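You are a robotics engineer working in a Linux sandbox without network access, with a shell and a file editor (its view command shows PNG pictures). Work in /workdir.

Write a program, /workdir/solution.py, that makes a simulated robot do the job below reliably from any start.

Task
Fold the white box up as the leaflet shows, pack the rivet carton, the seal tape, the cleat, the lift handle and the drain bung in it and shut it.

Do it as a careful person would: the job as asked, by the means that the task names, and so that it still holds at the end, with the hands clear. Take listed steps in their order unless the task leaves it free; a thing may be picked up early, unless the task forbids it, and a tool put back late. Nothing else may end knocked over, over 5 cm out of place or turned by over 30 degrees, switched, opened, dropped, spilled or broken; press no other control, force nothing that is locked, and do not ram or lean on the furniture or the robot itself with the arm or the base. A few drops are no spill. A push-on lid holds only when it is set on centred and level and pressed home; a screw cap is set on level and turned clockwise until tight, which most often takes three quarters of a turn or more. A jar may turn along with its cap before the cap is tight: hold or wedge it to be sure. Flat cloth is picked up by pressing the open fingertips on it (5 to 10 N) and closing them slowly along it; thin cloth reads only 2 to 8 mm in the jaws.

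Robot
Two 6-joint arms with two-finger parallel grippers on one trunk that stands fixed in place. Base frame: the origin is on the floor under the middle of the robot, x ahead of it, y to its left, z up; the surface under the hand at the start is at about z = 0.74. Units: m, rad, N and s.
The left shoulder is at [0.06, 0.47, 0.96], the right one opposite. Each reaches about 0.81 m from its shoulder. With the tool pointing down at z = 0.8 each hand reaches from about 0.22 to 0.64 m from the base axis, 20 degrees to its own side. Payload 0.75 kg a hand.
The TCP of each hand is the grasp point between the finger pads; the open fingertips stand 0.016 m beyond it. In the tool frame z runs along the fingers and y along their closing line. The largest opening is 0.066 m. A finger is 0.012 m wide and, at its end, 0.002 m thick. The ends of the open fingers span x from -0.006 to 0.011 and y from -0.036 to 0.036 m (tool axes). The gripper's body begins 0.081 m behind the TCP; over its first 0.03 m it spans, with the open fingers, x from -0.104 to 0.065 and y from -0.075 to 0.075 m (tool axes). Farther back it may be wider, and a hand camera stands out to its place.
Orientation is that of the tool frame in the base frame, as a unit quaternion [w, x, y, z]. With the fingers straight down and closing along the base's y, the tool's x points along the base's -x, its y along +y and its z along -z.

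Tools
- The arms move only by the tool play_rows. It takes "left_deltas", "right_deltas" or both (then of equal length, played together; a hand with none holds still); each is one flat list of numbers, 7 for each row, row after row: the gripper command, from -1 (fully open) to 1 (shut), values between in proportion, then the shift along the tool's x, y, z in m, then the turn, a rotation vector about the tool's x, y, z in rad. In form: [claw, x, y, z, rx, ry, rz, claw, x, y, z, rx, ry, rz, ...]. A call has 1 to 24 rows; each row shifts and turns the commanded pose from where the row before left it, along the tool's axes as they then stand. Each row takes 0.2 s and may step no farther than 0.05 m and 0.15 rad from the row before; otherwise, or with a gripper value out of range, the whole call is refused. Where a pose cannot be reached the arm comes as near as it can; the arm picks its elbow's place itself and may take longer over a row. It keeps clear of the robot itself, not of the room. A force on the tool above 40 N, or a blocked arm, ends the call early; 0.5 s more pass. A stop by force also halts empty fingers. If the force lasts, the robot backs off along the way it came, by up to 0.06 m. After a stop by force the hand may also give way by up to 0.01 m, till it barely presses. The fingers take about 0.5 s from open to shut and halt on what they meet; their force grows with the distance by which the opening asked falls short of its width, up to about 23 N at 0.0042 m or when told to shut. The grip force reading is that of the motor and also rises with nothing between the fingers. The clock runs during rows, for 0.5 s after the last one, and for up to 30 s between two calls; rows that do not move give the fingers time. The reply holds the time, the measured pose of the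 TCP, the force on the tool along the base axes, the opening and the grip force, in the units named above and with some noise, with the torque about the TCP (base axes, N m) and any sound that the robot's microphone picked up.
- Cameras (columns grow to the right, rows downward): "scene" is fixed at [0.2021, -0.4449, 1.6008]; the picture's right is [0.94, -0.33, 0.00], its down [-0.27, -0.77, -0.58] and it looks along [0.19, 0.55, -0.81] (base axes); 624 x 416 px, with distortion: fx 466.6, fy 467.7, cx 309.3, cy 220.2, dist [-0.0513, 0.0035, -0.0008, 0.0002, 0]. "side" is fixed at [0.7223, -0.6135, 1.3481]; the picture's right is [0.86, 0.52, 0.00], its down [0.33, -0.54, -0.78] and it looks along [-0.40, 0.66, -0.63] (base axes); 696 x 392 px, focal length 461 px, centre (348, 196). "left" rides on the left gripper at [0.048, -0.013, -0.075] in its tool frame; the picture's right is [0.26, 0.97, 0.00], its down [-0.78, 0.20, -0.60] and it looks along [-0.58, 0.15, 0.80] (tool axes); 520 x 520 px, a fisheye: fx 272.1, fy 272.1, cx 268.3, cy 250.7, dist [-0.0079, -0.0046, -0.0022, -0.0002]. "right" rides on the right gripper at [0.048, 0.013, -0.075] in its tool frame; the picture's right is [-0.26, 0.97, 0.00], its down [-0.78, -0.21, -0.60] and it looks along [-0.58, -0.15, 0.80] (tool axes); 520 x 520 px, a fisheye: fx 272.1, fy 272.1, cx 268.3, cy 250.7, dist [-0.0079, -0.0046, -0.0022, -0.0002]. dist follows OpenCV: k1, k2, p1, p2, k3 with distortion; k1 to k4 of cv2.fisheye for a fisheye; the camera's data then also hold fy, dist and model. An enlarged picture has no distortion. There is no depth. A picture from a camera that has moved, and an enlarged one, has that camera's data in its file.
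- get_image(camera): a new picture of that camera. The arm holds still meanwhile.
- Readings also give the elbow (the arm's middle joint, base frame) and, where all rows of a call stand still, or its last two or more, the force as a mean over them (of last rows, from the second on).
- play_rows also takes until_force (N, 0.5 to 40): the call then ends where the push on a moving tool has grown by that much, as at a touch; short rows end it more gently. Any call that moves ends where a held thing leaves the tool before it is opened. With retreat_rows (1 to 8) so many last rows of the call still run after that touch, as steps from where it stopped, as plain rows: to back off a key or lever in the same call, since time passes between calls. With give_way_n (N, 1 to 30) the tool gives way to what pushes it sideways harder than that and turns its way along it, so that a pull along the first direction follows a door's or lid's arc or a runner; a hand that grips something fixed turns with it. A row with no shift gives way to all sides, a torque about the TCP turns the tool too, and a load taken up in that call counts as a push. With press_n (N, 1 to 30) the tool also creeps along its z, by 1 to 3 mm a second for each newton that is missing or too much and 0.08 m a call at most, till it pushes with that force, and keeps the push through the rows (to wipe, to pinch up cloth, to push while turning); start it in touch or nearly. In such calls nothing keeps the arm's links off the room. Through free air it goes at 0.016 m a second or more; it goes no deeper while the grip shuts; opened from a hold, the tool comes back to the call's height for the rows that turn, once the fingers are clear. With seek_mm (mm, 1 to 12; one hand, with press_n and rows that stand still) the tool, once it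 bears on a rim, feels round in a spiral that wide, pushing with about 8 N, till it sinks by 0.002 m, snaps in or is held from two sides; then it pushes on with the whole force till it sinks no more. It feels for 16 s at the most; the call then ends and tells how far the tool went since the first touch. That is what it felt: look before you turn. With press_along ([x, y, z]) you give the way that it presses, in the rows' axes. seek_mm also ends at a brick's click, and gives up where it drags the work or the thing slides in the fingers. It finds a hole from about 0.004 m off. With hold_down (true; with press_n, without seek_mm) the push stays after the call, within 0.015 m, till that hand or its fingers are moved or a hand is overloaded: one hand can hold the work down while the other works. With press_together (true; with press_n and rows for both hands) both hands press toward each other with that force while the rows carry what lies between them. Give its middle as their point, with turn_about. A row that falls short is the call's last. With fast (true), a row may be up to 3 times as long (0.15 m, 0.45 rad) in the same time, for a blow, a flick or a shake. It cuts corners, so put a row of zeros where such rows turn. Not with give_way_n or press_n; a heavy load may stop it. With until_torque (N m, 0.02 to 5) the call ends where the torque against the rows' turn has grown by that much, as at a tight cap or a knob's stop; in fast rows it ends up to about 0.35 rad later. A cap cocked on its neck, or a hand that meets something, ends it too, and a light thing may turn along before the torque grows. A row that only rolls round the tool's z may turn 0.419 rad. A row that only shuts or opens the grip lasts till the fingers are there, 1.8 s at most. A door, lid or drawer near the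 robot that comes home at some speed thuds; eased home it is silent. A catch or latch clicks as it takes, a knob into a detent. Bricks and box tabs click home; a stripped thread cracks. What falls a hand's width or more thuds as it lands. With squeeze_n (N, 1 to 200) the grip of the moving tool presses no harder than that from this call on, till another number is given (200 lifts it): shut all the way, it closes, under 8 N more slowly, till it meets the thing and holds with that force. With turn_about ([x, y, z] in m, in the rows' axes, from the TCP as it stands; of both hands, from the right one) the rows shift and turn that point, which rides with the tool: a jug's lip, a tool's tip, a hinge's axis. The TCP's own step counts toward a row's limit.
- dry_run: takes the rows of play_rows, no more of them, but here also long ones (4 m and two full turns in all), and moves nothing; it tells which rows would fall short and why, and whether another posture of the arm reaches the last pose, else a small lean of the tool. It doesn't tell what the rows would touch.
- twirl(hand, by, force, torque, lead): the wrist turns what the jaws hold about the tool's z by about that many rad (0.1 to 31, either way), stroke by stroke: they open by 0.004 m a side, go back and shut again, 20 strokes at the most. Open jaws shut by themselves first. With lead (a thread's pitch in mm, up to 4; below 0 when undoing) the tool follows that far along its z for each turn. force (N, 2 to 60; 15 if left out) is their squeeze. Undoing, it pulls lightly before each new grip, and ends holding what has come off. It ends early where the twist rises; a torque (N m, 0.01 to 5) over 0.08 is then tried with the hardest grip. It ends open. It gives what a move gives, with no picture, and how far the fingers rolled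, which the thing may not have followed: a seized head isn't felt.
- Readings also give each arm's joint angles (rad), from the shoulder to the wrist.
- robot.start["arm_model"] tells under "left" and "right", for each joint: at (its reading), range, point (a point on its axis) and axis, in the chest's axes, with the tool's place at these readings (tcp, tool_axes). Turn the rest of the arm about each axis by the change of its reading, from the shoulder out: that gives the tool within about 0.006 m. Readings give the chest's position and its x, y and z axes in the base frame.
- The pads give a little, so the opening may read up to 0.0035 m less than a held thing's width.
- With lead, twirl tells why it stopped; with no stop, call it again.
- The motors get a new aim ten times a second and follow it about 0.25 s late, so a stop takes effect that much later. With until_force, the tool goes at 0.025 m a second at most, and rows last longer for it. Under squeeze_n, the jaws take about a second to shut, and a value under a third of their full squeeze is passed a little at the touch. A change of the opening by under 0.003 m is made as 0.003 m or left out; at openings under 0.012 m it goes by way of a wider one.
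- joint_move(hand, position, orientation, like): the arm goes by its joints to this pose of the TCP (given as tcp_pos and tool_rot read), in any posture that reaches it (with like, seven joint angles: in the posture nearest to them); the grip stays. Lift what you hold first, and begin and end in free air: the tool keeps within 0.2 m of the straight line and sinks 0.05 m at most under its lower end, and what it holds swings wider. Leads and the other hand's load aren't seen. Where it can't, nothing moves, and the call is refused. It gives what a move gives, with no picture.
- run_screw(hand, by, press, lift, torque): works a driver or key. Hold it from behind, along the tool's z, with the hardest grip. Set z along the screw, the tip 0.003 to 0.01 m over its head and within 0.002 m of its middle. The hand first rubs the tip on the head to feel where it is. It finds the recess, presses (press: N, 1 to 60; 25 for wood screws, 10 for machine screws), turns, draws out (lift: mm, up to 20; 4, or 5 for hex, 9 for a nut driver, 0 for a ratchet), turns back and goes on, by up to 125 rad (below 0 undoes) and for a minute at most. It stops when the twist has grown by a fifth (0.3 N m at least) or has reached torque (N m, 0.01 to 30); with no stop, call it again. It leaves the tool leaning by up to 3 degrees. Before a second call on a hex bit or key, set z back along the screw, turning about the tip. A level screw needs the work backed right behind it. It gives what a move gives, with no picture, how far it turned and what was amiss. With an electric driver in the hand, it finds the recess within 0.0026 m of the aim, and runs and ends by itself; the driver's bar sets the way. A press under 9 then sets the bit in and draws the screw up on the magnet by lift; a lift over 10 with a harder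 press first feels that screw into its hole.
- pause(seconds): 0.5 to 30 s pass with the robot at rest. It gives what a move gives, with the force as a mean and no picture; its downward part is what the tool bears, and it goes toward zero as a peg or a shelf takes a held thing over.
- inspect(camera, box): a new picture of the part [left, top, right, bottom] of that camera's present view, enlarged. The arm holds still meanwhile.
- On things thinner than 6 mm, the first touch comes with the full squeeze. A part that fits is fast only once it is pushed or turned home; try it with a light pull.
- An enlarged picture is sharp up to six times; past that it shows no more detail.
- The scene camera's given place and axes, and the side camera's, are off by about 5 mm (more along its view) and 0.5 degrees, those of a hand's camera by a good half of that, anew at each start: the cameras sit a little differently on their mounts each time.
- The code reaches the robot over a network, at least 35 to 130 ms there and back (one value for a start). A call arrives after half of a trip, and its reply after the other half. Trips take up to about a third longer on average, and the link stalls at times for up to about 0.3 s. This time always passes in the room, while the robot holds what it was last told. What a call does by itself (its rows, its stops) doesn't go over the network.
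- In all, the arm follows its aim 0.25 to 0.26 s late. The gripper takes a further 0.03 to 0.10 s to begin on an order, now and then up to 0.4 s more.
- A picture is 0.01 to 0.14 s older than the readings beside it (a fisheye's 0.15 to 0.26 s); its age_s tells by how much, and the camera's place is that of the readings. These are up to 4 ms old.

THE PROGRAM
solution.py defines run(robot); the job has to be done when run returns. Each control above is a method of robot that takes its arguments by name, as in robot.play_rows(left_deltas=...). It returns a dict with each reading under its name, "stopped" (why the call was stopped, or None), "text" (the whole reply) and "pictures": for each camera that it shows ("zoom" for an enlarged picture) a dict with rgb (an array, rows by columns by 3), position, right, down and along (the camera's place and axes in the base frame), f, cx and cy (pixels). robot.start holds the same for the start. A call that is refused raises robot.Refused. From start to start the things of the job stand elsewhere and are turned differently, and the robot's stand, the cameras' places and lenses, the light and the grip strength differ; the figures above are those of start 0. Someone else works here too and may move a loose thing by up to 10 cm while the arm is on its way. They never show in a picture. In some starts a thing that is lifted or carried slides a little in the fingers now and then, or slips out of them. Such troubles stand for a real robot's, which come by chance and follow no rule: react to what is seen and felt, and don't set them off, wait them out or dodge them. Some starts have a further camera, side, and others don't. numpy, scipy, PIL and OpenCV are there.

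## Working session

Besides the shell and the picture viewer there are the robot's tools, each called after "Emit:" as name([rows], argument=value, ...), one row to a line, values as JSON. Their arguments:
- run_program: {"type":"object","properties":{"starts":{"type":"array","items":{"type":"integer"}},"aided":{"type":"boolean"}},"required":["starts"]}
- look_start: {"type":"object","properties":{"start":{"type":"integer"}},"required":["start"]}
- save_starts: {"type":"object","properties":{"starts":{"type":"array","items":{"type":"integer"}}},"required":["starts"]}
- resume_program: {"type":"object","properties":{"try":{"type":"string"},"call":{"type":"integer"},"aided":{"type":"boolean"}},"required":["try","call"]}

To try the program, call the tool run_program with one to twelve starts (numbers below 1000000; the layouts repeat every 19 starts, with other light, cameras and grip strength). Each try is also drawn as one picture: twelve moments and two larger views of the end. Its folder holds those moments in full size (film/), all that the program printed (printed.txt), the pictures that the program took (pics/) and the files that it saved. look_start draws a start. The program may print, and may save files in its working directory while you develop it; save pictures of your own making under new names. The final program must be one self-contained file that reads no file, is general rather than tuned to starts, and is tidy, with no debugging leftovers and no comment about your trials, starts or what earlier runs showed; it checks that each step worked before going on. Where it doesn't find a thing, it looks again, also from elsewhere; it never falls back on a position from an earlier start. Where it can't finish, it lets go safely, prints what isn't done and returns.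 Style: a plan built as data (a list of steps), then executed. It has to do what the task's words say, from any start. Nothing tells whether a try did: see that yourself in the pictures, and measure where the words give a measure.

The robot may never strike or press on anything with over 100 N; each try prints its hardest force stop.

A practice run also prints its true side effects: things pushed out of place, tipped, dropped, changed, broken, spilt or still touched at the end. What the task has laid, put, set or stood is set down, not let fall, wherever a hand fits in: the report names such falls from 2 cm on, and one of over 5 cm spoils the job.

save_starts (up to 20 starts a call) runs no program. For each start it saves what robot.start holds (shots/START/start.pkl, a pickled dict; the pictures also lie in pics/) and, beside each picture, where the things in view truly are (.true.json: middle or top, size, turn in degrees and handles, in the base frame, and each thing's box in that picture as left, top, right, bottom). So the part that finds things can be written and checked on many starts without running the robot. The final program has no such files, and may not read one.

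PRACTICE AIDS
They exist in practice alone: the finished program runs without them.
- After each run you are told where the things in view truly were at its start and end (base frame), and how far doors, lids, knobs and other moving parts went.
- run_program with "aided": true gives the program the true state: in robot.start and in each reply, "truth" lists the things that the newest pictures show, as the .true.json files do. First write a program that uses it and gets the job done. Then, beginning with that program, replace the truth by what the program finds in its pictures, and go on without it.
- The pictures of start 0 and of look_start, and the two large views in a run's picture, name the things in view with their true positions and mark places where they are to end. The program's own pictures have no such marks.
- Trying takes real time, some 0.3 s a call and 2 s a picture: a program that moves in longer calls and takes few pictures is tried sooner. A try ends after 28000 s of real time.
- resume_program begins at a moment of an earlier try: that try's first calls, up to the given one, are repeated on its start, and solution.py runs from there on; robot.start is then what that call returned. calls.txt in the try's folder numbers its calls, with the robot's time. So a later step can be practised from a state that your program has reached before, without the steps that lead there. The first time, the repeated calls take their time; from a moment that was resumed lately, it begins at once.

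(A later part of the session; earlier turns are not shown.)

```bash
cd /workdir && for n in "rivet carton" "drain bung" "seal tape" "cleat"; do echo $n; grep -h "thing [0-9]* $n" runs/{09[4-9],1[0-4][0-9]}_*/out.txt | sed 's/.*thing \([0-9]*\) [a-z ]*\([0-9.]*\) /\2 @\1 /' | sort -u | head -9 | tr -s ' ' | tr '\n' ';'; echo; done
```

```text
rivet carton
0.00 @83 off[124 130]-83 tilt 0;0.33 @77 off[-1 2]0 tilt 0;0.44 @90 off[4 5]0 tilt 0;0.46 @487 off[-2 0]1 tilt 0;0.48 @39 off[-4 -2]0 tilt 0;0.49 @39 off[1 9]87 tilt 0;0.51 @65 off[-2 -3]-1 tilt 0;0.52 @430 off[-3 1]0 tilt 0;0.54 @426 off[1 0]0 tilt 0;
drain bung
0.56 @211 off[-4 0]-5 tilt 11;0.58 @220 off[-5 0]-3 tilt 16;0.61 @39 off[-3 2]3 tilt 11;0.62 @218 off[-4 -1]-2 tilt 16;0.64 @653 off[-4 -1]2 tilt 11;0.64 @703 off[-5 -1]2 tilt 11;0.64 @728 off[-4 -1]2 tilt 11;0.65 @277 off[-3 2]1 tilt 171;0.65 @678 off[-5 0]1 tilt 11;
seal tape
0.33 @517 off[-7 -7]-15 tilt 0;0.50 @425 off[ -6 -11]33 tilt 0;0.63 @499 off[-7 -7]-86 tilt 0;0.71 @461 off[-4 0]-72 tilt 0;0.75 @39 off[0 2]-53 tilt 0;0.84 @39 off[-4 -4]87 tilt 0;0.84 @530 off[-6 -3]-15 tilt 0;0.89 @39 off[5 3]52 tilt 0;0.89 @40 off[-5 -3]20 tilt 0;
cleat
0.35 @565 off[-2 -1]1 tilt 0;0.39 @474 off[5 1]0 tilt 0;0.41 @469 off[-18 7]0 tilt 0;0.42 @214 off[ 0 -4]0 tilt 90;0.47 @235 off[-141 15]-5 tilt 0;0.47 @253 off[-142 16]-5 tilt 0;0.48 @280 off[-141 16]-6 tilt 0;0.57 @467 off[-8 1]0 tilt 0;0.58 @457 off[3 0]0 tilt 0;
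```

```bash
cd /workdir && python3 - <<'E'
exec(open('dev/ed.py').read())
ed('job','''        (hand, goal), = self.rig.roomiest({h: look_down(h, near, tilt)} for tilt in (0, 20, 40) for h in HANDS[::-1]).items()
''','''        """Look for a thing at a place, from another slant at each attempt; tells whether it was seen."""
        tilts = np.roll((0, 20, 40), -self.attempt)
        (hand, goal), = self.rig.roomiest({h: look_down(h, near, tilt)} for tilt in tilts for h in HANDS[::-1]).items()
''')
exec(open('dev/off.py').read())
g=[Goal(np.add([0,0,TABLE],p),aim(lean(t,h),x=level(s)),OPEN) for p,t,h,s in OVER_TABLE['left']]
for o in ((0.34,0.05),(0.4,0.25),(0.34,0.25)):
    p,t,h,s=ROUND_BLANK['left'][-1]; a=Goal(np.add([*o,TABLE],p),aim(lean(t,h),x=level(s)),OPEN)
    print(why(left=rig.way('left',a,g[0])+rig.way('left',*g),right=PARK['right']))
for pl in ((0.34,0.1,-0.2),(0.39,0.25,0),(0.33,0.2,0.2)):
  b=Box(*pl).copy({'near':90,'far':90,'front':90,'top':90,'inner':90,'back':42,'near wing':92,'far wing':92,'flap':66})
  print([round(1000*min(apart(body('left',rig.joints_for('left',x),OPEN),box_balls(b)) for x in w)) for w in (rig.way('left',PARK['left'],g[0]),rig.way('left',*g),rig.way('left',PARK['left'],g[1]))])
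E
```

```text
left joints 13@0, right joints 35@0, right deck 72@0
left joints 30@12, right joints 35@0, right deck 72@0
left joints 30@13, right joints 35@0, right deck 72@0
[73, 116, 58]
[126, 123, 121]
[108, 119, 104]
```

```bash
cd /workdir && python3 dev/mk.py all && cat > /tmp/tr.sh <<'E'
cd /workdir; for d in runs/$1_*; do echo "$d: $(grep 'thing 4[0-9] ' $d/out.txt | grep -o ' [01]\.[0-9]* ' | tr -d '\n') $(grep -c 'plan' $d/out.txt) plans; $(grep '== snap' $d/out.txt | tail -2 | head -1)"; grep "TROUBLE\|Error\|passed its limit" $d/out.txt | cut -c1-190; done
E
```

```text
(no output)
```

Emit:
run_program(starts=[391,387,388,390], aided=true)

```text
start 391: the program ran to its end; ended at 1112 s after 615 calls; force stops 0; side effects: none; picture: runs/142_start391/film.png
truly, at the start (base frame, m): white box middle [0.436, 0.242, 0.741], turned 36.0 degrees; rivet carton middle [0.559, 0.044, 0.75], turned -89.0 degrees; white box inside top [0.435, 0.244, 0.743], turned 36.0 degrees; seal tape middle [0.622, -0.07, 0.749], turned -14.0 degrees; cleat middle [0.489, -0.026, 0.749], turned 74.0 degrees; lift handle middle [0.269, 0.052, 0.75], turned -88.0 degrees; drain bung middle [0.295, -0.041, 0.75], turned -7.0 degrees; white box left side middle [0.334, 0.168, 0.741], turned to 0.0 degrees (shut 90.0, open 0.0); white box left back ear middle [0.275, 0.249, 0.741], turned to 0.0 degrees (shut 90.0, open 0.0); white box back wall middle [0.376, 0.324, 0.741], turned to -0.0 degrees (shut 90.0, open 0.0); white box left front ear middle [0.395, 0.085, 0.741], turned to -0.0 degrees (shut 90.0, open 0.0); white box front wall middle [0.496, 0.161, 0.741], turned to -0.0 degrees (shut 90.0, open 0.0); white box wall top middle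 [0.512, 0.138, 0.741], turned to -0.0 degrees (shut 90.0, open 0.0); white box inner wall middle [0.528, 0.116, 0.741], turned to -0.0 degrees (shut 90.0, open 0.0); white box left lid wing middle [0.224, 0.335, 0.741], turned to 0.0 degrees (shut 90.0, open 0.0); white box lid middle [0.319, 0.401, 0.741], turned to 0.0 degrees (shut 90.0, open 0.0)
truly, at the end (base frame, m): white box middle [0.377, 0.226, 0.741], turned 3.0 degrees; rivet carton middle [0.406, 0.231, 0.753], turned -85.0 degrees; white box inside top [0.377, 0.228, 0.743], turned 3.0 degrees; seal tape middle [0.355, 0.2, 0.752], turned 114.0 degrees; cleat middle [0.311, 0.228, 0.752], turned 94.0 degrees; lift handle middle [0.444, 0.226, 0.753], turned 93.0 degrees; drain bung middle [0.353, 0.258, 0.753], turned 92.0 degrees; horn rocker middle [0.37, -0.398, 0.759], turned -92.0 degrees; lamp rocker middle [0.37, -0.342, 0.759], turned -88.0 degrees; lamp rocker middle [0.37, -0.286, 0.759], turned -94.0 degrees; white box left back ear middle [0.299, 0.296, 0.766], turned to 89.4 degrees (shut 90.0, open 0.0); white box back wall middle [0.373, 0.303, 0.766], turned to 87.6 degrees (shut 90.0, open 0.0); main switch grip middle [0.455, -0.388, 0.756], turned -96.0 degrees; lamp rocker middle [0.37, -0.23, 0.759], turned -87.0 degrees; power outlet barrel middle [0.455, -0.32, 0.76], turned -90.0 degrees; white box lid middle [0.376, 0.233, 0.788], turned to 94.6 degrees (shut 90.0, open 0.0)
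truly, parts that move: white box left side turns from 90 (shut) to 0 (open) degrees: 0 at the start, 0 to 147.8 on the way, 89.1 at the end; white box left back ear turns from 90 (shut) to 0 (open) degrees: 0 at the start, -27.1 to 154.8 on the way, 89.4 at the end; white box back wall turns from 90 (shut) to 0 (open) degrees: -0 at the start, -1 to 90.5 on the way, 87.6 at the end; white box left front ear turns from 90 (shut) to 0 (open) degrees: -0 at the start, -26.8 to 153.9 on the way, 89.6 at the end; white box front wall turns from 90 (shut) to 0 (open) degrees: -0 at the start, -2.9 to 91.2 on the way, 89.4 at the end; white box wall top turns from 90 (shut) to 0 (open) degrees: -0 at the start, -0.1 to 97.3 on the way, 88.2 at the end; white box inner wall turns from 90 (shut) to 0 (open) degrees: -0 at the start, -0 to 110.6 on the way, 91 at the end; white box left lid wing turns from 90 (shut) to 0 (open) degrees: 0 at the start, 0 to 164.1 on the way, 93.3 at the end

start 387: the program ran to its end; ended at 968 s after 566 calls; force stops 0; side effects: none; picture: runs/142_start387/film.png
truly, at the start (base frame, m): white box middle [0.354, 0.163, 0.741], turned 20.0 degrees; rivet carton middle [0.525, -0.121, 0.75], turned 4.0 degrees; white box inside top [0.353, 0.165, 0.743], turned 20.0 degrees; seal tape middle [0.54, -0.244, 0.749], turned -53.0 degrees; cleat middle [0.602, -0.03, 0.749], turned 145.0 degrees; lift handle middle [0.435, -0.082, 0.75], turned -31.0 degrees; drain bung middle [0.323, -0.115, 0.75], turned 19.0 degrees; white box right side middle [0.472, 0.206, 0.741], turned to 0.0 degrees (shut 90.0, open 0.0); white box back wall middle [0.32, 0.259, 0.741], turned to -0.0 degrees (shut 90.0, open 0.0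); white box front wall middle [0.388, 0.068, 0.741], turned to -0.0 degrees (shut 90.0, open 0.0); lamp rocker middle [0.37, -0.33, 0.759], turned -87.0 degrees; white box right back ear middle [0.438, 0.301, 0.741], turned to 0.0 degrees (shut 90.0, open 0.0); white box wall top middle [0.397, 0.042, 0.741], turned to -0.0 degrees (shut 90.0, open 0.0); white box right front ear middle [0.507, 0.109, 0.741], turned to -0.0 degrees (shut 90.0, open 0.0); white box left side middle [0.235, 0.121, 0.741], turned to 0.0 degrees (shut 90.0, open 0.0); white box inner wall middle [0.406, 0.016, 0.741], turned to -0.0 degrees (shut 90.0, open 0.0)
truly, at the end (base frame, m): white box middle [0.329, 0.066, 0.741], turned 4.0 degrees; rivet carton middle [0.359, 0.065, 0.753], turned 94.0 degrees; white box inside top [0.329, 0.067, 0.743], turned 4.0 degrees; seal tape middle [0.31, 0.04, 0.752], turned 169.0 degrees; cleat middle [0.264, 0.058, 0.752], turned -87.0 degrees; lift handle middle [0.395, 0.07, 0.753], turned -86.0 degrees; drain bung middle [0.305, 0.099, 0.753], turned 94.0 degrees; lamp rocker middle [0.37, -0.386, 0.759], turned -94.0 degrees; lamp rocker middle [0.37, -0.442, 0.759], turned -88.0 degrees; lamp rocker middle [0.37, -0.33, 0.759], turned -87.0 degrees; horn rocker middle [0.37, -0.498, 0.759], turned -92.0 degrees; power outlet barrel middle [0.455, -0.42, 0.76], turned -90.0 degrees; voltmeter middle [0.455, -0.345, 0.754], turned -86.0 degrees; main switch grip middle [0.455, -0.488, 0.756], turned -96.0 degrees; cube relay middle [0.53, -0.421, 0.758], turned -93.0 degrees; cube relay middle [0.53, -0.355, 0.758], turned -85.0 degrees
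truly, parts that move: white box right side turns from 90 (shut) to 0 (open) degrees: 0 at the start, 0 to 149.6 on the way, 89.9 at the end; white box back wall turns from 90 (shut) to 0 (open) degrees: -0 at the start, -1 to 90.5 on the way, 87.5 at the end; white box front wall turns from 90 (shut) to 0 (open) degrees: -0 at the start, -2.5 to 90.7 on the way, 89.4 at the end; white box right back ear turns from 90 (shut) to 0 (open) degrees: 0 at the start, -32.1 to 154.2 on the way, 90.1 at the end; white box wall top turns from 90 (shut) to 0 (open) degrees: -0 at the start, -0.1 to 97.3 on the way, 88.2 at the end; white box right front ear turns from 90 (shut) to 0 (open) degrees: -0 at the start, -31.7 to 152.6 on the way, 89.6 at the end; white box left side turns from 90 (shut) to 0 (open) degrees: 0 at the start, 0 to 147 on the way, 89.7 at the end; white box inner wall turns from 90 (shut) to 0 (open) degrees: -0 at the start, -0 to 111.2 on the way, 91 at the end

start 388: the program ran to its end; ended at 880 s after 525 calls; force stops 0; side effects: none; picture: runs/142_start388/film.png
truly, at the start (base frame, m): white box middle [0.414, 0.066, 0.741], turned -7.0 degrees; rivet carton middle [0.511, -0.313, 0.75], turned 100.0 degrees; white box inside top [0.415, 0.068, 0.743], turned -7.0 degrees; seal tape middle [0.512, -0.201, 0.749], turned 89.0 degrees; cleat middle [0.635, -0.118, 0.749], turned 175.0 degrees; lift handle middle [0.582, -0.198, 0.75], turned 102.0 degrees; drain bung middle [0.42, -0.189, 0.75], turned 17.0 degrees; white box left side middle [0.289, 0.081, 0.741], turned to 0.0 degrees (shut 90.0, open 0.0); white box front wall middle [0.402, -0.034, 0.741], turned to -0.0 degrees (shut 90.0, open 0.0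); white box left front ear middle [0.277, -0.021, 0.741], turned to -0.0 degrees (shut 90.0, open 0.0); white box wall top middle [0.399, -0.062, 0.741], turned to -0.0 degrees (shut 90.0, open 0.0); white box left back ear middle [0.301, 0.181, 0.741], turned to 0.0 degrees (shut 90.0, open 0.0); white box back wall middle [0.426, 0.167, 0.741], turned to -0.0 degrees (shut 90.0, open 0.0); white box inner wall middle [0.396, -0.089, 0.741], turned to -0.0 degrees (shut 90.0, open 0.0); white box right side middle [0.54, 0.051, 0.741], turned to 0.0 degrees (shut 90.0, open 0.0); white box right front ear middle [0.527, -0.05, 0.741], turned to -0.0 degrees (shut 90.0, open 0.0)
truly, at the end (base frame, m): white box middle [0.364, 0.076, 0.741], turned -11.0 degrees; rivet carton middle [0.391, 0.071, 0.753], turned 79.0 degrees; white box inside top [0.365, 0.078, 0.743], turned -11.0 degrees; lamp rocker middle [0.37, -0.38, 0.759], turned -87.0 degrees; lamp rocker middle [0.37, -0.436, 0.759], turned -94.0 degrees; lamp rocker middle [0.37, -0.492, 0.759], turned -88.0 degrees; horn rocker middle [0.37, -0.548, 0.759], turned -92.0 degrees; voltmeter middle [0.455, -0.395, 0.754], turned -86.0 degrees; power outlet barrel middle [0.455, -0.47, 0.76], turned -90.0 degrees; main switch grip middle [0.455, -0.538, 0.756], turned -96.0 degrees; cube relay middle [0.53, -0.405, 0.758], turned -85.0 degrees; cube relay middle [0.53, -0.471, 0.758], turned -93.0 degrees; white box left back ear middle [0.306, 0.162, 0.766], turned to 89.4 degrees (shut 90.0, open 0.0); white box back wall middle [0.379, 0.152, 0.766], turned to 87.6 degrees (shut 90.0, open 0.0); white box left lid wing middle [0.27, 0.099, 0.769], turned to 90.9 degrees (shut 90.0, open 0.0); white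 box left side middle [0.265, 0.096, 0.766], turned to 89.7 degrees (shut 90.0, open 0.0)
truly, parts that move: white box left side turns from 90 (shut) to 0 (open) degrees: 0 at the start, 0 to 151.5 on the way, 89.7 at the end; white box front wall turns from 90 (shut) to 0 (open) degrees: -0 at the start, -2.3 to 90.5 on the way, 89.4 at the end; white box left front ear turns from 90 (shut) to 0 (open) degrees: -0 at the start, -38.5 to 154.4 on the way, 89.6 at the end; white box wall top turns from 90 (shut) to 0 (open) degrees: -0 at the start, -0.1 to 97.4 on the way, 90.3 at the end; white box left back ear turns from 90 (shut) to 0 (open) degrees: 0 at the start, -38.9 to 154.2 on the way, 89.4 at the end; white box back wall turns from 90 (shut) to 0 (open) degrees: -0 at the start, -1.6 to 90.5 on the way, 87.6 at the end; white box inner wall turns from 90 (shut) to 0 (open) degrees: -0 at the start, -0 to 109.4 on the way, 88.9 at the end; white box right side turns from 90 (shut) to 0 (open) degrees: 0 at the start, 0 to 149.1 on the way, 89.9 at the end

start 390: the program ran to its end; ended at 1012 s after 563 calls; force stops 0; side effects: none; picture: runs/142_start390/film.png
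truly, at the start (base frame, m): white box middle [0.361, 0.203, 0.741], turned 33.0 degrees; rivet carton middle [0.633, -0.126, 0.75], turned 114.0 degrees; white box inside top [0.36, 0.205, 0.743], turned 33.0 degrees; seal tape middle [0.407, -0.085, 0.749], turned -85.0 degrees; cleat middle [0.513, -0.008, 0.749], turned 67.0 degrees; lift handle middle [0.262, -0.1, 0.75], turned -104.0 degrees; drain bung middle [0.391, -0.158, 0.75], turned -30.0 degrees; white box left side middle [0.255, 0.135, 0.741], turned to 0.0 degrees (shut 90.0, open 0.0); white box left front ear middle [0.31, 0.049, 0.741], turned to -0.0 degrees (shut 90.0, open 0.0); white box left back ear middle [0.2, 0.22, 0.741], turned to 0.0 degrees (shut 90.0, open 0.0); white box front wall middle [0.416, 0.118, 0.741], turned to -0.0 degrees (shut 90.0, open 0.0); white box wall top middle [0.431, 0.095, 0.741], turned to -0.0 degrees (shut 90.0, open 0.0); lamp rocker middle [0.37, -0.33, 0.759], turned -87.0 degrees; white box inner wall middle [0.445, 0.071, 0.741], turned to -0.0 degrees (shut 90.0, open 0.0); white box back wall middle [0.306, 0.288, 0.741], turned to -0.0 degrees (shut 90.0, open 0.0); lamp rocker middle [0.37, -0.386, 0.759], turned -94.0 degrees
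truly, at the end (base frame, m): white box middle [0.331, 0.085, 0.741], turned -2.0 degrees; rivet carton middle [0.362, 0.085, 0.753], turned 88.0 degrees; white box inside top [0.331, 0.087, 0.743], turned -2.0 degrees; seal tape middle [0.31, 0.061, 0.752], turned 162.0 degrees; cleat middle [0.268, 0.083, 0.752], turned 88.0 degrees; lift handle middle [0.398, 0.086, 0.753], turned 88.0 degrees; drain bung middle [0.309, 0.113, 0.753], turned 88.0 degrees; lamp rocker middle [0.37, -0.386, 0.759], turned -94.0 degrees; lamp rocker middle [0.37, -0.442, 0.759], turned -88.0 degrees; lamp rocker middle [0.37, -0.33, 0.759], turned -87.0 degrees; horn rocker middle [0.37, -0.498, 0.759], turned -92.0 degrees; power outlet barrel middle [0.455, -0.42, 0.76], turned -90.0 degrees; voltmeter middle [0.455, -0.345, 0.754], turned -86.0 degrees; main switch grip middle [0.455, -0.488, 0.756], turned -96.0 degrees; cube relay middle [0.53, -0.421, 0.758], turned -93.0 degrees; cube relay middle [0.53, -0.355, 0.758], turned -85.0 degrees
truly, parts that move: white box left side turns from 90 (shut) to 0 (open) degrees: 0 at the start, 0 to 151 on the way, 89.6 at the end; white box left front ear turns from 90 (shut) to 0 (open) degrees: -0 at the start, -37.2 to 153.3 on the way, 89.6 at the end; white box left back ear turns from 90 (shut) to 0 (open) degrees: 0 at the start, -37.6 to 154.8 on the way, 86.3 at the end; white box front wall turns from 90 (shut) to 0 (open) degrees: -0 at the start, -2.1 to 90.5 on the way, 89.4 at the end; white box wall top turns from 90 (shut) to 0 (open) degrees: -0 at the start, -0.1 to 97.4 on the way, 89.4 at the end; white box inner wall turns from 90 (shut) to 0 (open) degrees: -0 at the start, -0 to 110.1 on the way, 89.7 at the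 end; white box back wall turns from 90 (shut) to 0 (open) degrees: -0 at the start, -1 to 90.5 on the way, 87.5 at the end; white box lid turns from 90 (shut) to 0 (open) degrees: -0 at the start, -5.3 to 93.5 on the way, 93.5 at the end
```

```bash
cd /workdir && python3 dev/final.py && wc solution.py && cp solution.py /tmp/solution_143.py && rm -rf /tmp/dev_143 && cp -r dev /tmp/dev_143 && sh /tmp/tr.sh 142 | head -40; grep -n -i -E "truth|debug|show\(|peek|imwrite|open\(|pickle|start [0-9]|run [0-9]" solution.py | head -20
```

```text
undefined set()
unused []
2268 lines; longest 133
  2267  14531 113266 solution.py
runs/142_start387:  0.94  0.96  0.88  0.78  0.85  8 plans; == snap 566 take the hands away t=968.1
runs/142_start388:  0.97  0.96  0.76  0.90  0.87  6 plans; == snap 525 take the hands away t=880.2
runs/142_start390:  0.94  0.93  0.88  0.84  0.89  6 plans; == snap 563 take the hands away t=1011.5
runs/142_start391:  0.91  0.92  0.62  0.61  0.73  9 plans; == snap 615 take the hands away t=1111.8
```

```bash
cd /workdir && diff /tmp/solution_136.py solution.py | head -400
```

```text
785c785
< SEEN = 0.3
---
> WITHIN_REACH = (0.5, -0.1), 0.32
811,812c811,812
< def clear_of_hand(view):
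<     """The pixels of a hand camera's picture that neither the open fingers nor the lens's rim cover."""
---
> def uncovered(view, box):
>     """The pixels of a hand camera's picture that neither the lens's rim, the open fingers nor the folded tray cover."""
819c819,825
<     return cv2.erode(mask, np.ones((9, 9))).astype(np.float32)
---
>     mask = cv2.erode(mask, np.ones((9, 9)))
>     if box and box["front"] > 80:
>         tray = frustum((-102, 102, -77, 77, 0), (-102, 102, -77, 77, 50)) @ box.t[:3, :3].T + box.t[:3, 3]
>         ahead = tray[(tray - view.t[:3, 3]) @ view.t[:3, 2] > 0]
>         if len(ahead):
>             cv2.fillConvexPoly(mask, cv2.convexHull(view.project(ahead).astype(np.int32)), 0)
>     return mask.astype(np.float32)
825,826c831,832
<     def __init__(self, views):
<         self.views = [(v, colours(v), clear_of_hand(v)) for v in views]
---
>     def __init__(self, views, box=None):
>         self.views = [(v, colours(v), uncovered(v, box)) for v in views]
859,860c865,866
<         """How well it must be seen from close by: much else on the table is grey."""
<         return SEEN if any(part[0] in ("blue", "red") for _, parts in self.looks for part in parts) else 0.5
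---
>         """How well it must be seen: much else on the table is grey."""
>         return 0.3 if any(part[0] in ("blue", "red") for _, parts in self.looks for part in parts) else 0.5
889,890c895,896
<     def seek(self, parts, overhead, centre, half, cell, yaws):
<         """How well (0 to 1) the thing is seen at its likeliest place near centre, and that place."""
---
>     def seek(self, parts, overhead, centre, half, cell, yaws, ruled_out=()):
>         """How well (0 to 1) the thing is seen at its likeliest place on the table near centre, and that place."""
892a899,900
>         places = grid[k:-k, k:-k]
>         possible = np.all([places[..., 0] > 0.22] + [np.linalg.norm(places - p, axis=-1) > 0.04 for p in ruled_out], 0)
900c908
<             _, score, _, (i, j) = cv2.minMaxLoc(np.prod(on, 0) ** (1 / len(on)) * beside ** 1.5)
---
>             _, score, _, (i, j) = cv2.minMaxLoc(np.prod(on, 0) ** (1 / len(on)) * beside ** 1.5 * possible)
902c910
<                 best = score, grid[j + k, i + k], yaw
---
>                 best = score, places[j, i], yaw
905c913
<     def find(self, overhead, centre, half):
---
>     def find(self, overhead, centre, half, ruled_out=()):
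908c916
<             _, p, yaw = self.seek(parts, overhead, centre, half, 0.002, np.radians(np.arange(0, 360, 6)))
---
>             _, p, yaw = self.seek(parts, overhead, centre, half, 0.002, np.radians(np.arange(0, 360, 6)), ruled_out)
920,921c928,929
<     ("lift handle", (94, 22, 22), [("steel", 18, -18, 36, 7), ("steel", 18, 18, 36, 7),
<                                    ("steel", 2, -40, 13, 21), ("steel", 2, 40, 13, 21)], (0, 18, 8), (67, 0), 20),
---
>     ("lift handle", (94, 22, 22), [("steel", 18, x, 24, 7) for x in (-24, 0, 24)] + [("steel", 2, x, 13, 21) for x in (-40, 40)],
>      (0, 18, 8), (67, 0), 20),
1237,1242d1244
< def side_wedge(box, s, angle, clear=0, inward=0, upward=0):
<     """The outer finger, slanted, reaches under a side that is barely off the table and carries its edge to angle."""
<     u, up = polar(49.5, angle) - polar(49.5, max(box[SIDES[s]], 0))[1] * np.array([0.32, 1])
<     return at(box, (s * (101.5 + u + clear), -62, up), lean(18, 90 + 90 * s), -90, 60, (-s * inward, 0, upward), 90 - 90 * s)
< 
< 
1418a1421,1425
> def off_box(box, thing, t):
>     """How far a thing that lies at t is from the box."""
>     return off_block(box_balls(box, 0.015), t, 0, thing.size * [0.5, 0.5, 1])
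> 
> 
1439,1442c1446,1450
< def pad(box, hand, u, v, tilt, skew):
<     """A light pin that leans away from the hand's shoulder."""
<     heading = bearing(hand, box.t @ [u / 1000, v / 1000, 0, 1]) - np.degrees(box.yaw) + skew
<     return pin(box, u, v, tilt, heading, 6.5, 30)
---
> def pad_path(way, hand, u, v, tilt, skew):
>     """A light pin that leans away from the hand's shoulder and goes the box's way, and a little farther."""
>     headings = [bearing(hand, box.t @ [u / 1000, v / 1000, 0, 1]) - np.degrees(box.yaw) + skew for box in way]
>     pins = [pin(box, u, v, tilt, heading, 6.5, 30) for box, heading in zip(way, headings)]
>     return [g.but(0.08 * (g.p - pins[0].p)) for g in pins]
1456,1460d1463
<         puts = {(hand, grip): max(((self.room(hand, grip, t), t) for t in slots(box, thing, grip[0])), key=first)
<                 for hand, grip in self.ways if grip[2] == 0 and thing.width(grip[0]) == thing.grip[2]}
<         most = max(map(first, puts.values()))
<         require(most > -0.004, f"no hand can set the {thing.name} into the box")
<         self.into_box = {way: slot for way, (room, slot) in puts.items() if room > min(most - 0.001, 0)}
1465,1466c1468,1470
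<         room = min(joint_room(rig.joints_for(hand, g)) for g in (goal, goal.but(UP * CARRY)))
<         if room < -0.004:
---
>         q, above = (rig.joints_for(hand, g) for g in (goal, goal.but(UP * CARRY)))
>         room = min(joint_room(q), joint_room(above))
>         if room < -0.004 or np.abs(above - q).max() > 3:
1468d1471
<         q = rig.joints_for(hand, goal)
1485a1489,1503
>     def to_spot(self, takes, fits):
>         """One of the best takes and the nearest spot that fits, if there are such."""
>         takes = [way for room, way in takes if room > max(takes[0][0] - 0.002, -0.02)]
>         for t in self.spots() if takes else ():
>             way = next(((hand, grip) for hand, grip in takes if self.room(hand, grip[:2], t) > 0), None)
>             if way and fits(t):
>                 return *way, t
>         return None
> 
>     def aside(self, place):
>         """A move out of the way of the box at another place."""
>         move = self.to_spot(self.takes(self.ways, self.thing.t), lambda t: off_box(place, self.thing, t) > 0.04)
>         require(move, f"no hand can move the {self.thing.name} aside")
>         return move
> 
1487,1496c1505,1520
<         direct = self.takes(self.into_box, self.thing.t)[:1]
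<         takes = self.takes(self.ways, self.thing.t)
<         if not direct or direct[0][0] < min(takes[0][0] - 0.004, 0):
<             takes = [way for room, way in takes[:6] if room > max(takes[0][0] - 0.002, -0.02)]
<             for t in self.spots() if takes else ():
<                 way = next(((hand, grip) for hand, grip in takes if self.room(hand, grip[:2], t) > 0), None)
<                 if way and any(self.room(*onward, t) > 0.005 for onward in self.into_box):
<                     return *way, t
<         if direct and direct[0][0] > -0.02:
<             return *direct[0][1], self.into_box[direct[0][1]]
---
>         """A move into the box, or else one that makes that easier."""
>         thing = self.thing
>         puts = {(hand, grip): max(((self.room(hand, grip, t), t) for t in slots(self.box, thing, grip[0])), key=first)
>                 for hand, grip in self.ways if grip[2] == 0 and thing.width(grip[0]) == thing.grip[2]}
>         most = max(map(first, puts.values()))
>         require(most > -0.004, f"no hand can set the {thing.name} into the box")
>         roomy, possible = ([way for way in puts if puts[way][0] > least] for least in (min(most - 0.001, 0), -0.004))
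>         direct, tight, takes = (self.takes(ways, thing.t) for ways in (roomy, possible, self.ways))
>         if direct[0][0] < min(takes[0][0] - 0.004, 0):
>             move = self.to_spot(takes[:6], lambda t: any(self.room(*onward, t) > 0.005 for onward in roomy))
>             if move:
>                 return move
>         for room, way in (direct[0], tight[0]):
>             if room > -0.02:
>                 return *way, puts[way][1]
>         require(takes[0][0] < 0, f"no hand that can take the {thing.name} can pass it on")
1505c1529,1530
<                 room = self.rig.rooms(**{hand: grasp(thing, thing.t, *grip)})
---
>                 goal = grasp(thing, thing.t, *grip)
>                 room, roll = self.rig.rooms(**{hand: goal}), abs(self.rig.joints_for(hand, goal)[5])
1507c1532
<                            0.2 * room[hand + " things"] + 0.007, 0.006)
---
>                            0.2 * room[hand + " things"] + 0.007, 0.06 * (2.9 - roll), 0.006)
1526c1551
<     "left": [((0.46, 0.08, 0.17), 10, -45, 140)],
---
>     "left": [((0.33, 0.04, 0.17), 0, 0, 150), ((0.46, 0.08, 0.17), 10, -45, 140)],
1564a1590,1592
>         for thing in self.things.values():
>             if thing.t is None and self.follow_up(thing, overhead):
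>                 rig.ground.survey(overhead, box, self.loose_things())
1571,1572c1599,1601
<             score, t = thing.find(overhead, (0.48, -0.12), 0.3)
<             thing.t = t if score > SEEN else None
---
>             score, t = thing.find(overhead, *WITHIN_REACH)
>             if score > thing.sure:
>                 thing.t = t
1661c1690
<         """The place for the box, near where it lies, that leaves most room."""
---
>         """The merit of the place for the box, near where it lies, that leaves most room, and the box at that place."""
1687c1716,1726
<         return self.box.put(*best[1])
---
>         return best[0], self.box.put(*best[1])
> 
>     def clear_place(self, paths, rising, merit):
>         """Move a thing to pack aside, if it keeps the box from a place of more merit; tells whether there was one."""
>         self.rig.ground.mark([])
>         better, place = self.best_place(paths, (), rising, -1)
>         thing = next((t for t in self.loose_things() if better > merit + 0.003 and off_box(place, t, t.t) < 0.005), None)
>         if thing:
>             self.carry(thing, lambda packer: packer.aside(place))
>         self.rig.ground.mark(self.loose_things())
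>         return bool(thing)
1692c1731,1734
<             step = difference(self.best_place(paths, things, rising, needed).t, self.box.t)
---
>             merit, place = self.best_place(paths, things, rising, needed)
>             if rising and merit < -0.007 and self.clear_place(paths, rising, merit):
>                 continue
>             step = difference(place.t, self.box.t)
1704,1705c1746,1747
<         for count in (6, 4, 3):
<             pads = {h: rig.roomiest({h: [pad(box, h, u, v, tilt, skew) for box in way[:count]]} for v in vs for skew in (0, -20, 20)
---
>         for count, front in ((6, (-155, -100)), (4, (-155, -100)), (3, (-155, -100, -40))):
>             pads = {h: rig.roomiest({h: pad_path(way[:count], h, u, v, tilt, skew)} for v in vs for skew in (0, -20, 20)
1707c1749
<                     for h, vs in zip(HANDS, ((150, 40), (-155, -100)))}
---
>                     for h, vs in zip(HANDS, ((150, 40), front))}
1714c1756
<         rig.move(speed=0.14, **{h: [g.but(0.08 * (g.p - pads[h][0].p), push=g.push + drag[h]) for g in pads[h][1:]] for h in HANDS})
---
>         rig.move(speed=0.14, **{h: [g.but(push=g.push + drag[h]) for g in pads[h][1:]] for h in HANDS})
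1734,1735c1776,1777
<         for roll_up in (self.pinch_ear, self.span_side):
<             if self.box[name] < 3:
---
>         for roll_up, below in ((self.pinch_ear, 14), (self.span_side, 3), (self.pinch_ear, 14)):
>             if self.box[name] < below:
1740,1742c1782
<         require(self.box[name] > 1, "the side did not come off the table")
<         if self.box[name] < 14:
<             self.wedge_side(s)
---
>         require(self.box[name] >= 14, "the side did not come off the table")
1776,1789d1815
<     def wedge_side(self, s):
<         """Bend the side up far enough for an upright finger to push it."""
<         rig, name, start = self.rig, SIDES[s], self.box[SIDES[s]]
<         self.make_room(lambda box: [{"left": [side_wedge(box, s, start, 8), side_wedge(box, s, 50)], "right": front_pins(box)[0]}])
<         box = self.box
<         self.press(left=side_wedge(box, s, start, 8, 0, -2), right=front_pins(box)[0])
<         rig.move(speed=0.03, rest=3, left=[side_wedge(box, s, start, 0, 9, -2)]
<                  + [side_wedge(box, s, a, 0, 10, 4) for a in np.linspace(start, 52, 5)])
<         rig.move(left=[side_wedge(box, s, 25), side_wedge(box, s, 25, 25)])
<         self.box[name] = 22
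<         self.lift("left")
<         self.watch("left", shift=0.025, loose={name: (0, 40)})
<         require(self.box[name] > 12, "the side did not bend up")
< 
2018,2019c2044,2056
<         self.note_things(Overhead(views))
<         return thing.t is not None and self.look_at(thing, thing.t[:3, 3])
---
>         overhead = Overhead(views, self.box)
>         self.note_things(overhead)
>         return self.follow_up(thing, overhead)
> 
>     def follow_up(self, thing, overhead):
>         """Look closely at the likeliest places for a thing, one after another; tells whether it was seen."""
>         ruled_out = [other.t[:3, 3] for other in self.loose_things(but=thing)]
>         for _ in range(3):
>             score, t = thing.find(overhead, *WITHIN_REACH, ruled_out)
>             if score > 0.15 and self.look_at(thing, t[:3, 3]):
>                 return True
>             ruled_out.append(t[:3, 3])
>         return False
2022c2059,2061
<         (hand, goal), = self.rig.roomiest({h: look_down(h, near, tilt)} for tilt in (0, 20, 40) for h in HANDS[::-1]).items()
---
>         """Look for a thing at a place, from another slant at each attempt; tells whether it was seen."""
>         tilts = np.roll((0, 20, 40), -self.attempt)
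>         (hand, goal), = self.rig.roomiest({h: look_down(h, near, tilt)} for tilt in tilts for h in HANDS[::-1]).items()
2027c2066
<         score, t = thing.find(Overhead([self.rig.look(hand)]), near, 0.12)
---
>         score, t = thing.find(Overhead([self.rig.look(hand)], self.box), near, 0.12)
2038,2040c2077,2079
<         """Bring a thing into the box or nearer to it, if a last look shows it where it was planned for."""
<         rig, missing = self.rig, f"the {thing.name} was not found"
<         require(thing.t is not None or self.seek_thing(thing), missing)
---
>         """Bring a thing into the box or nearer to it. Every other attempt first brings the tray to the right hand."""
>         rig, hands = self.rig, HANDS[self.attempt % 2:]
>         require(thing.t is not None or self.seek_thing(thing), f"the {thing.name} was not found")
2042,2044c2081,2087
<         self.make_room(lambda box: [rig.roomiest(slot_reach(box, h, thing) for h in HANDS)], [thing])
<         rig.ground.mark(self.loose_things(but=thing))
<         planned, (hand, grip, place) = thing.t, Packer(rig, self.box, thing).plan()
---
>         self.make_room(lambda box: [rig.roomiest(slot_reach(box, h, thing) for h in hands)], [thing])
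>         self.carry(thing, Packer.plan)
> 
>     def carry(self, thing, plan):
>         """Move a thing as a packer plans it, if a last look shows it where it was planned for."""
>         self.rig.ground.mark(self.loose_things(but=thing))
>         planned, (hand, grip, place) = thing.t, plan(Packer(self.rig, self.box, thing))
2048c2091
<             require(self.seek_thing(thing, planned[:3, 3]), missing)
---
>             require(self.seek_thing(thing, planned[:3, 3]), f"the {thing.name} was not found")
```

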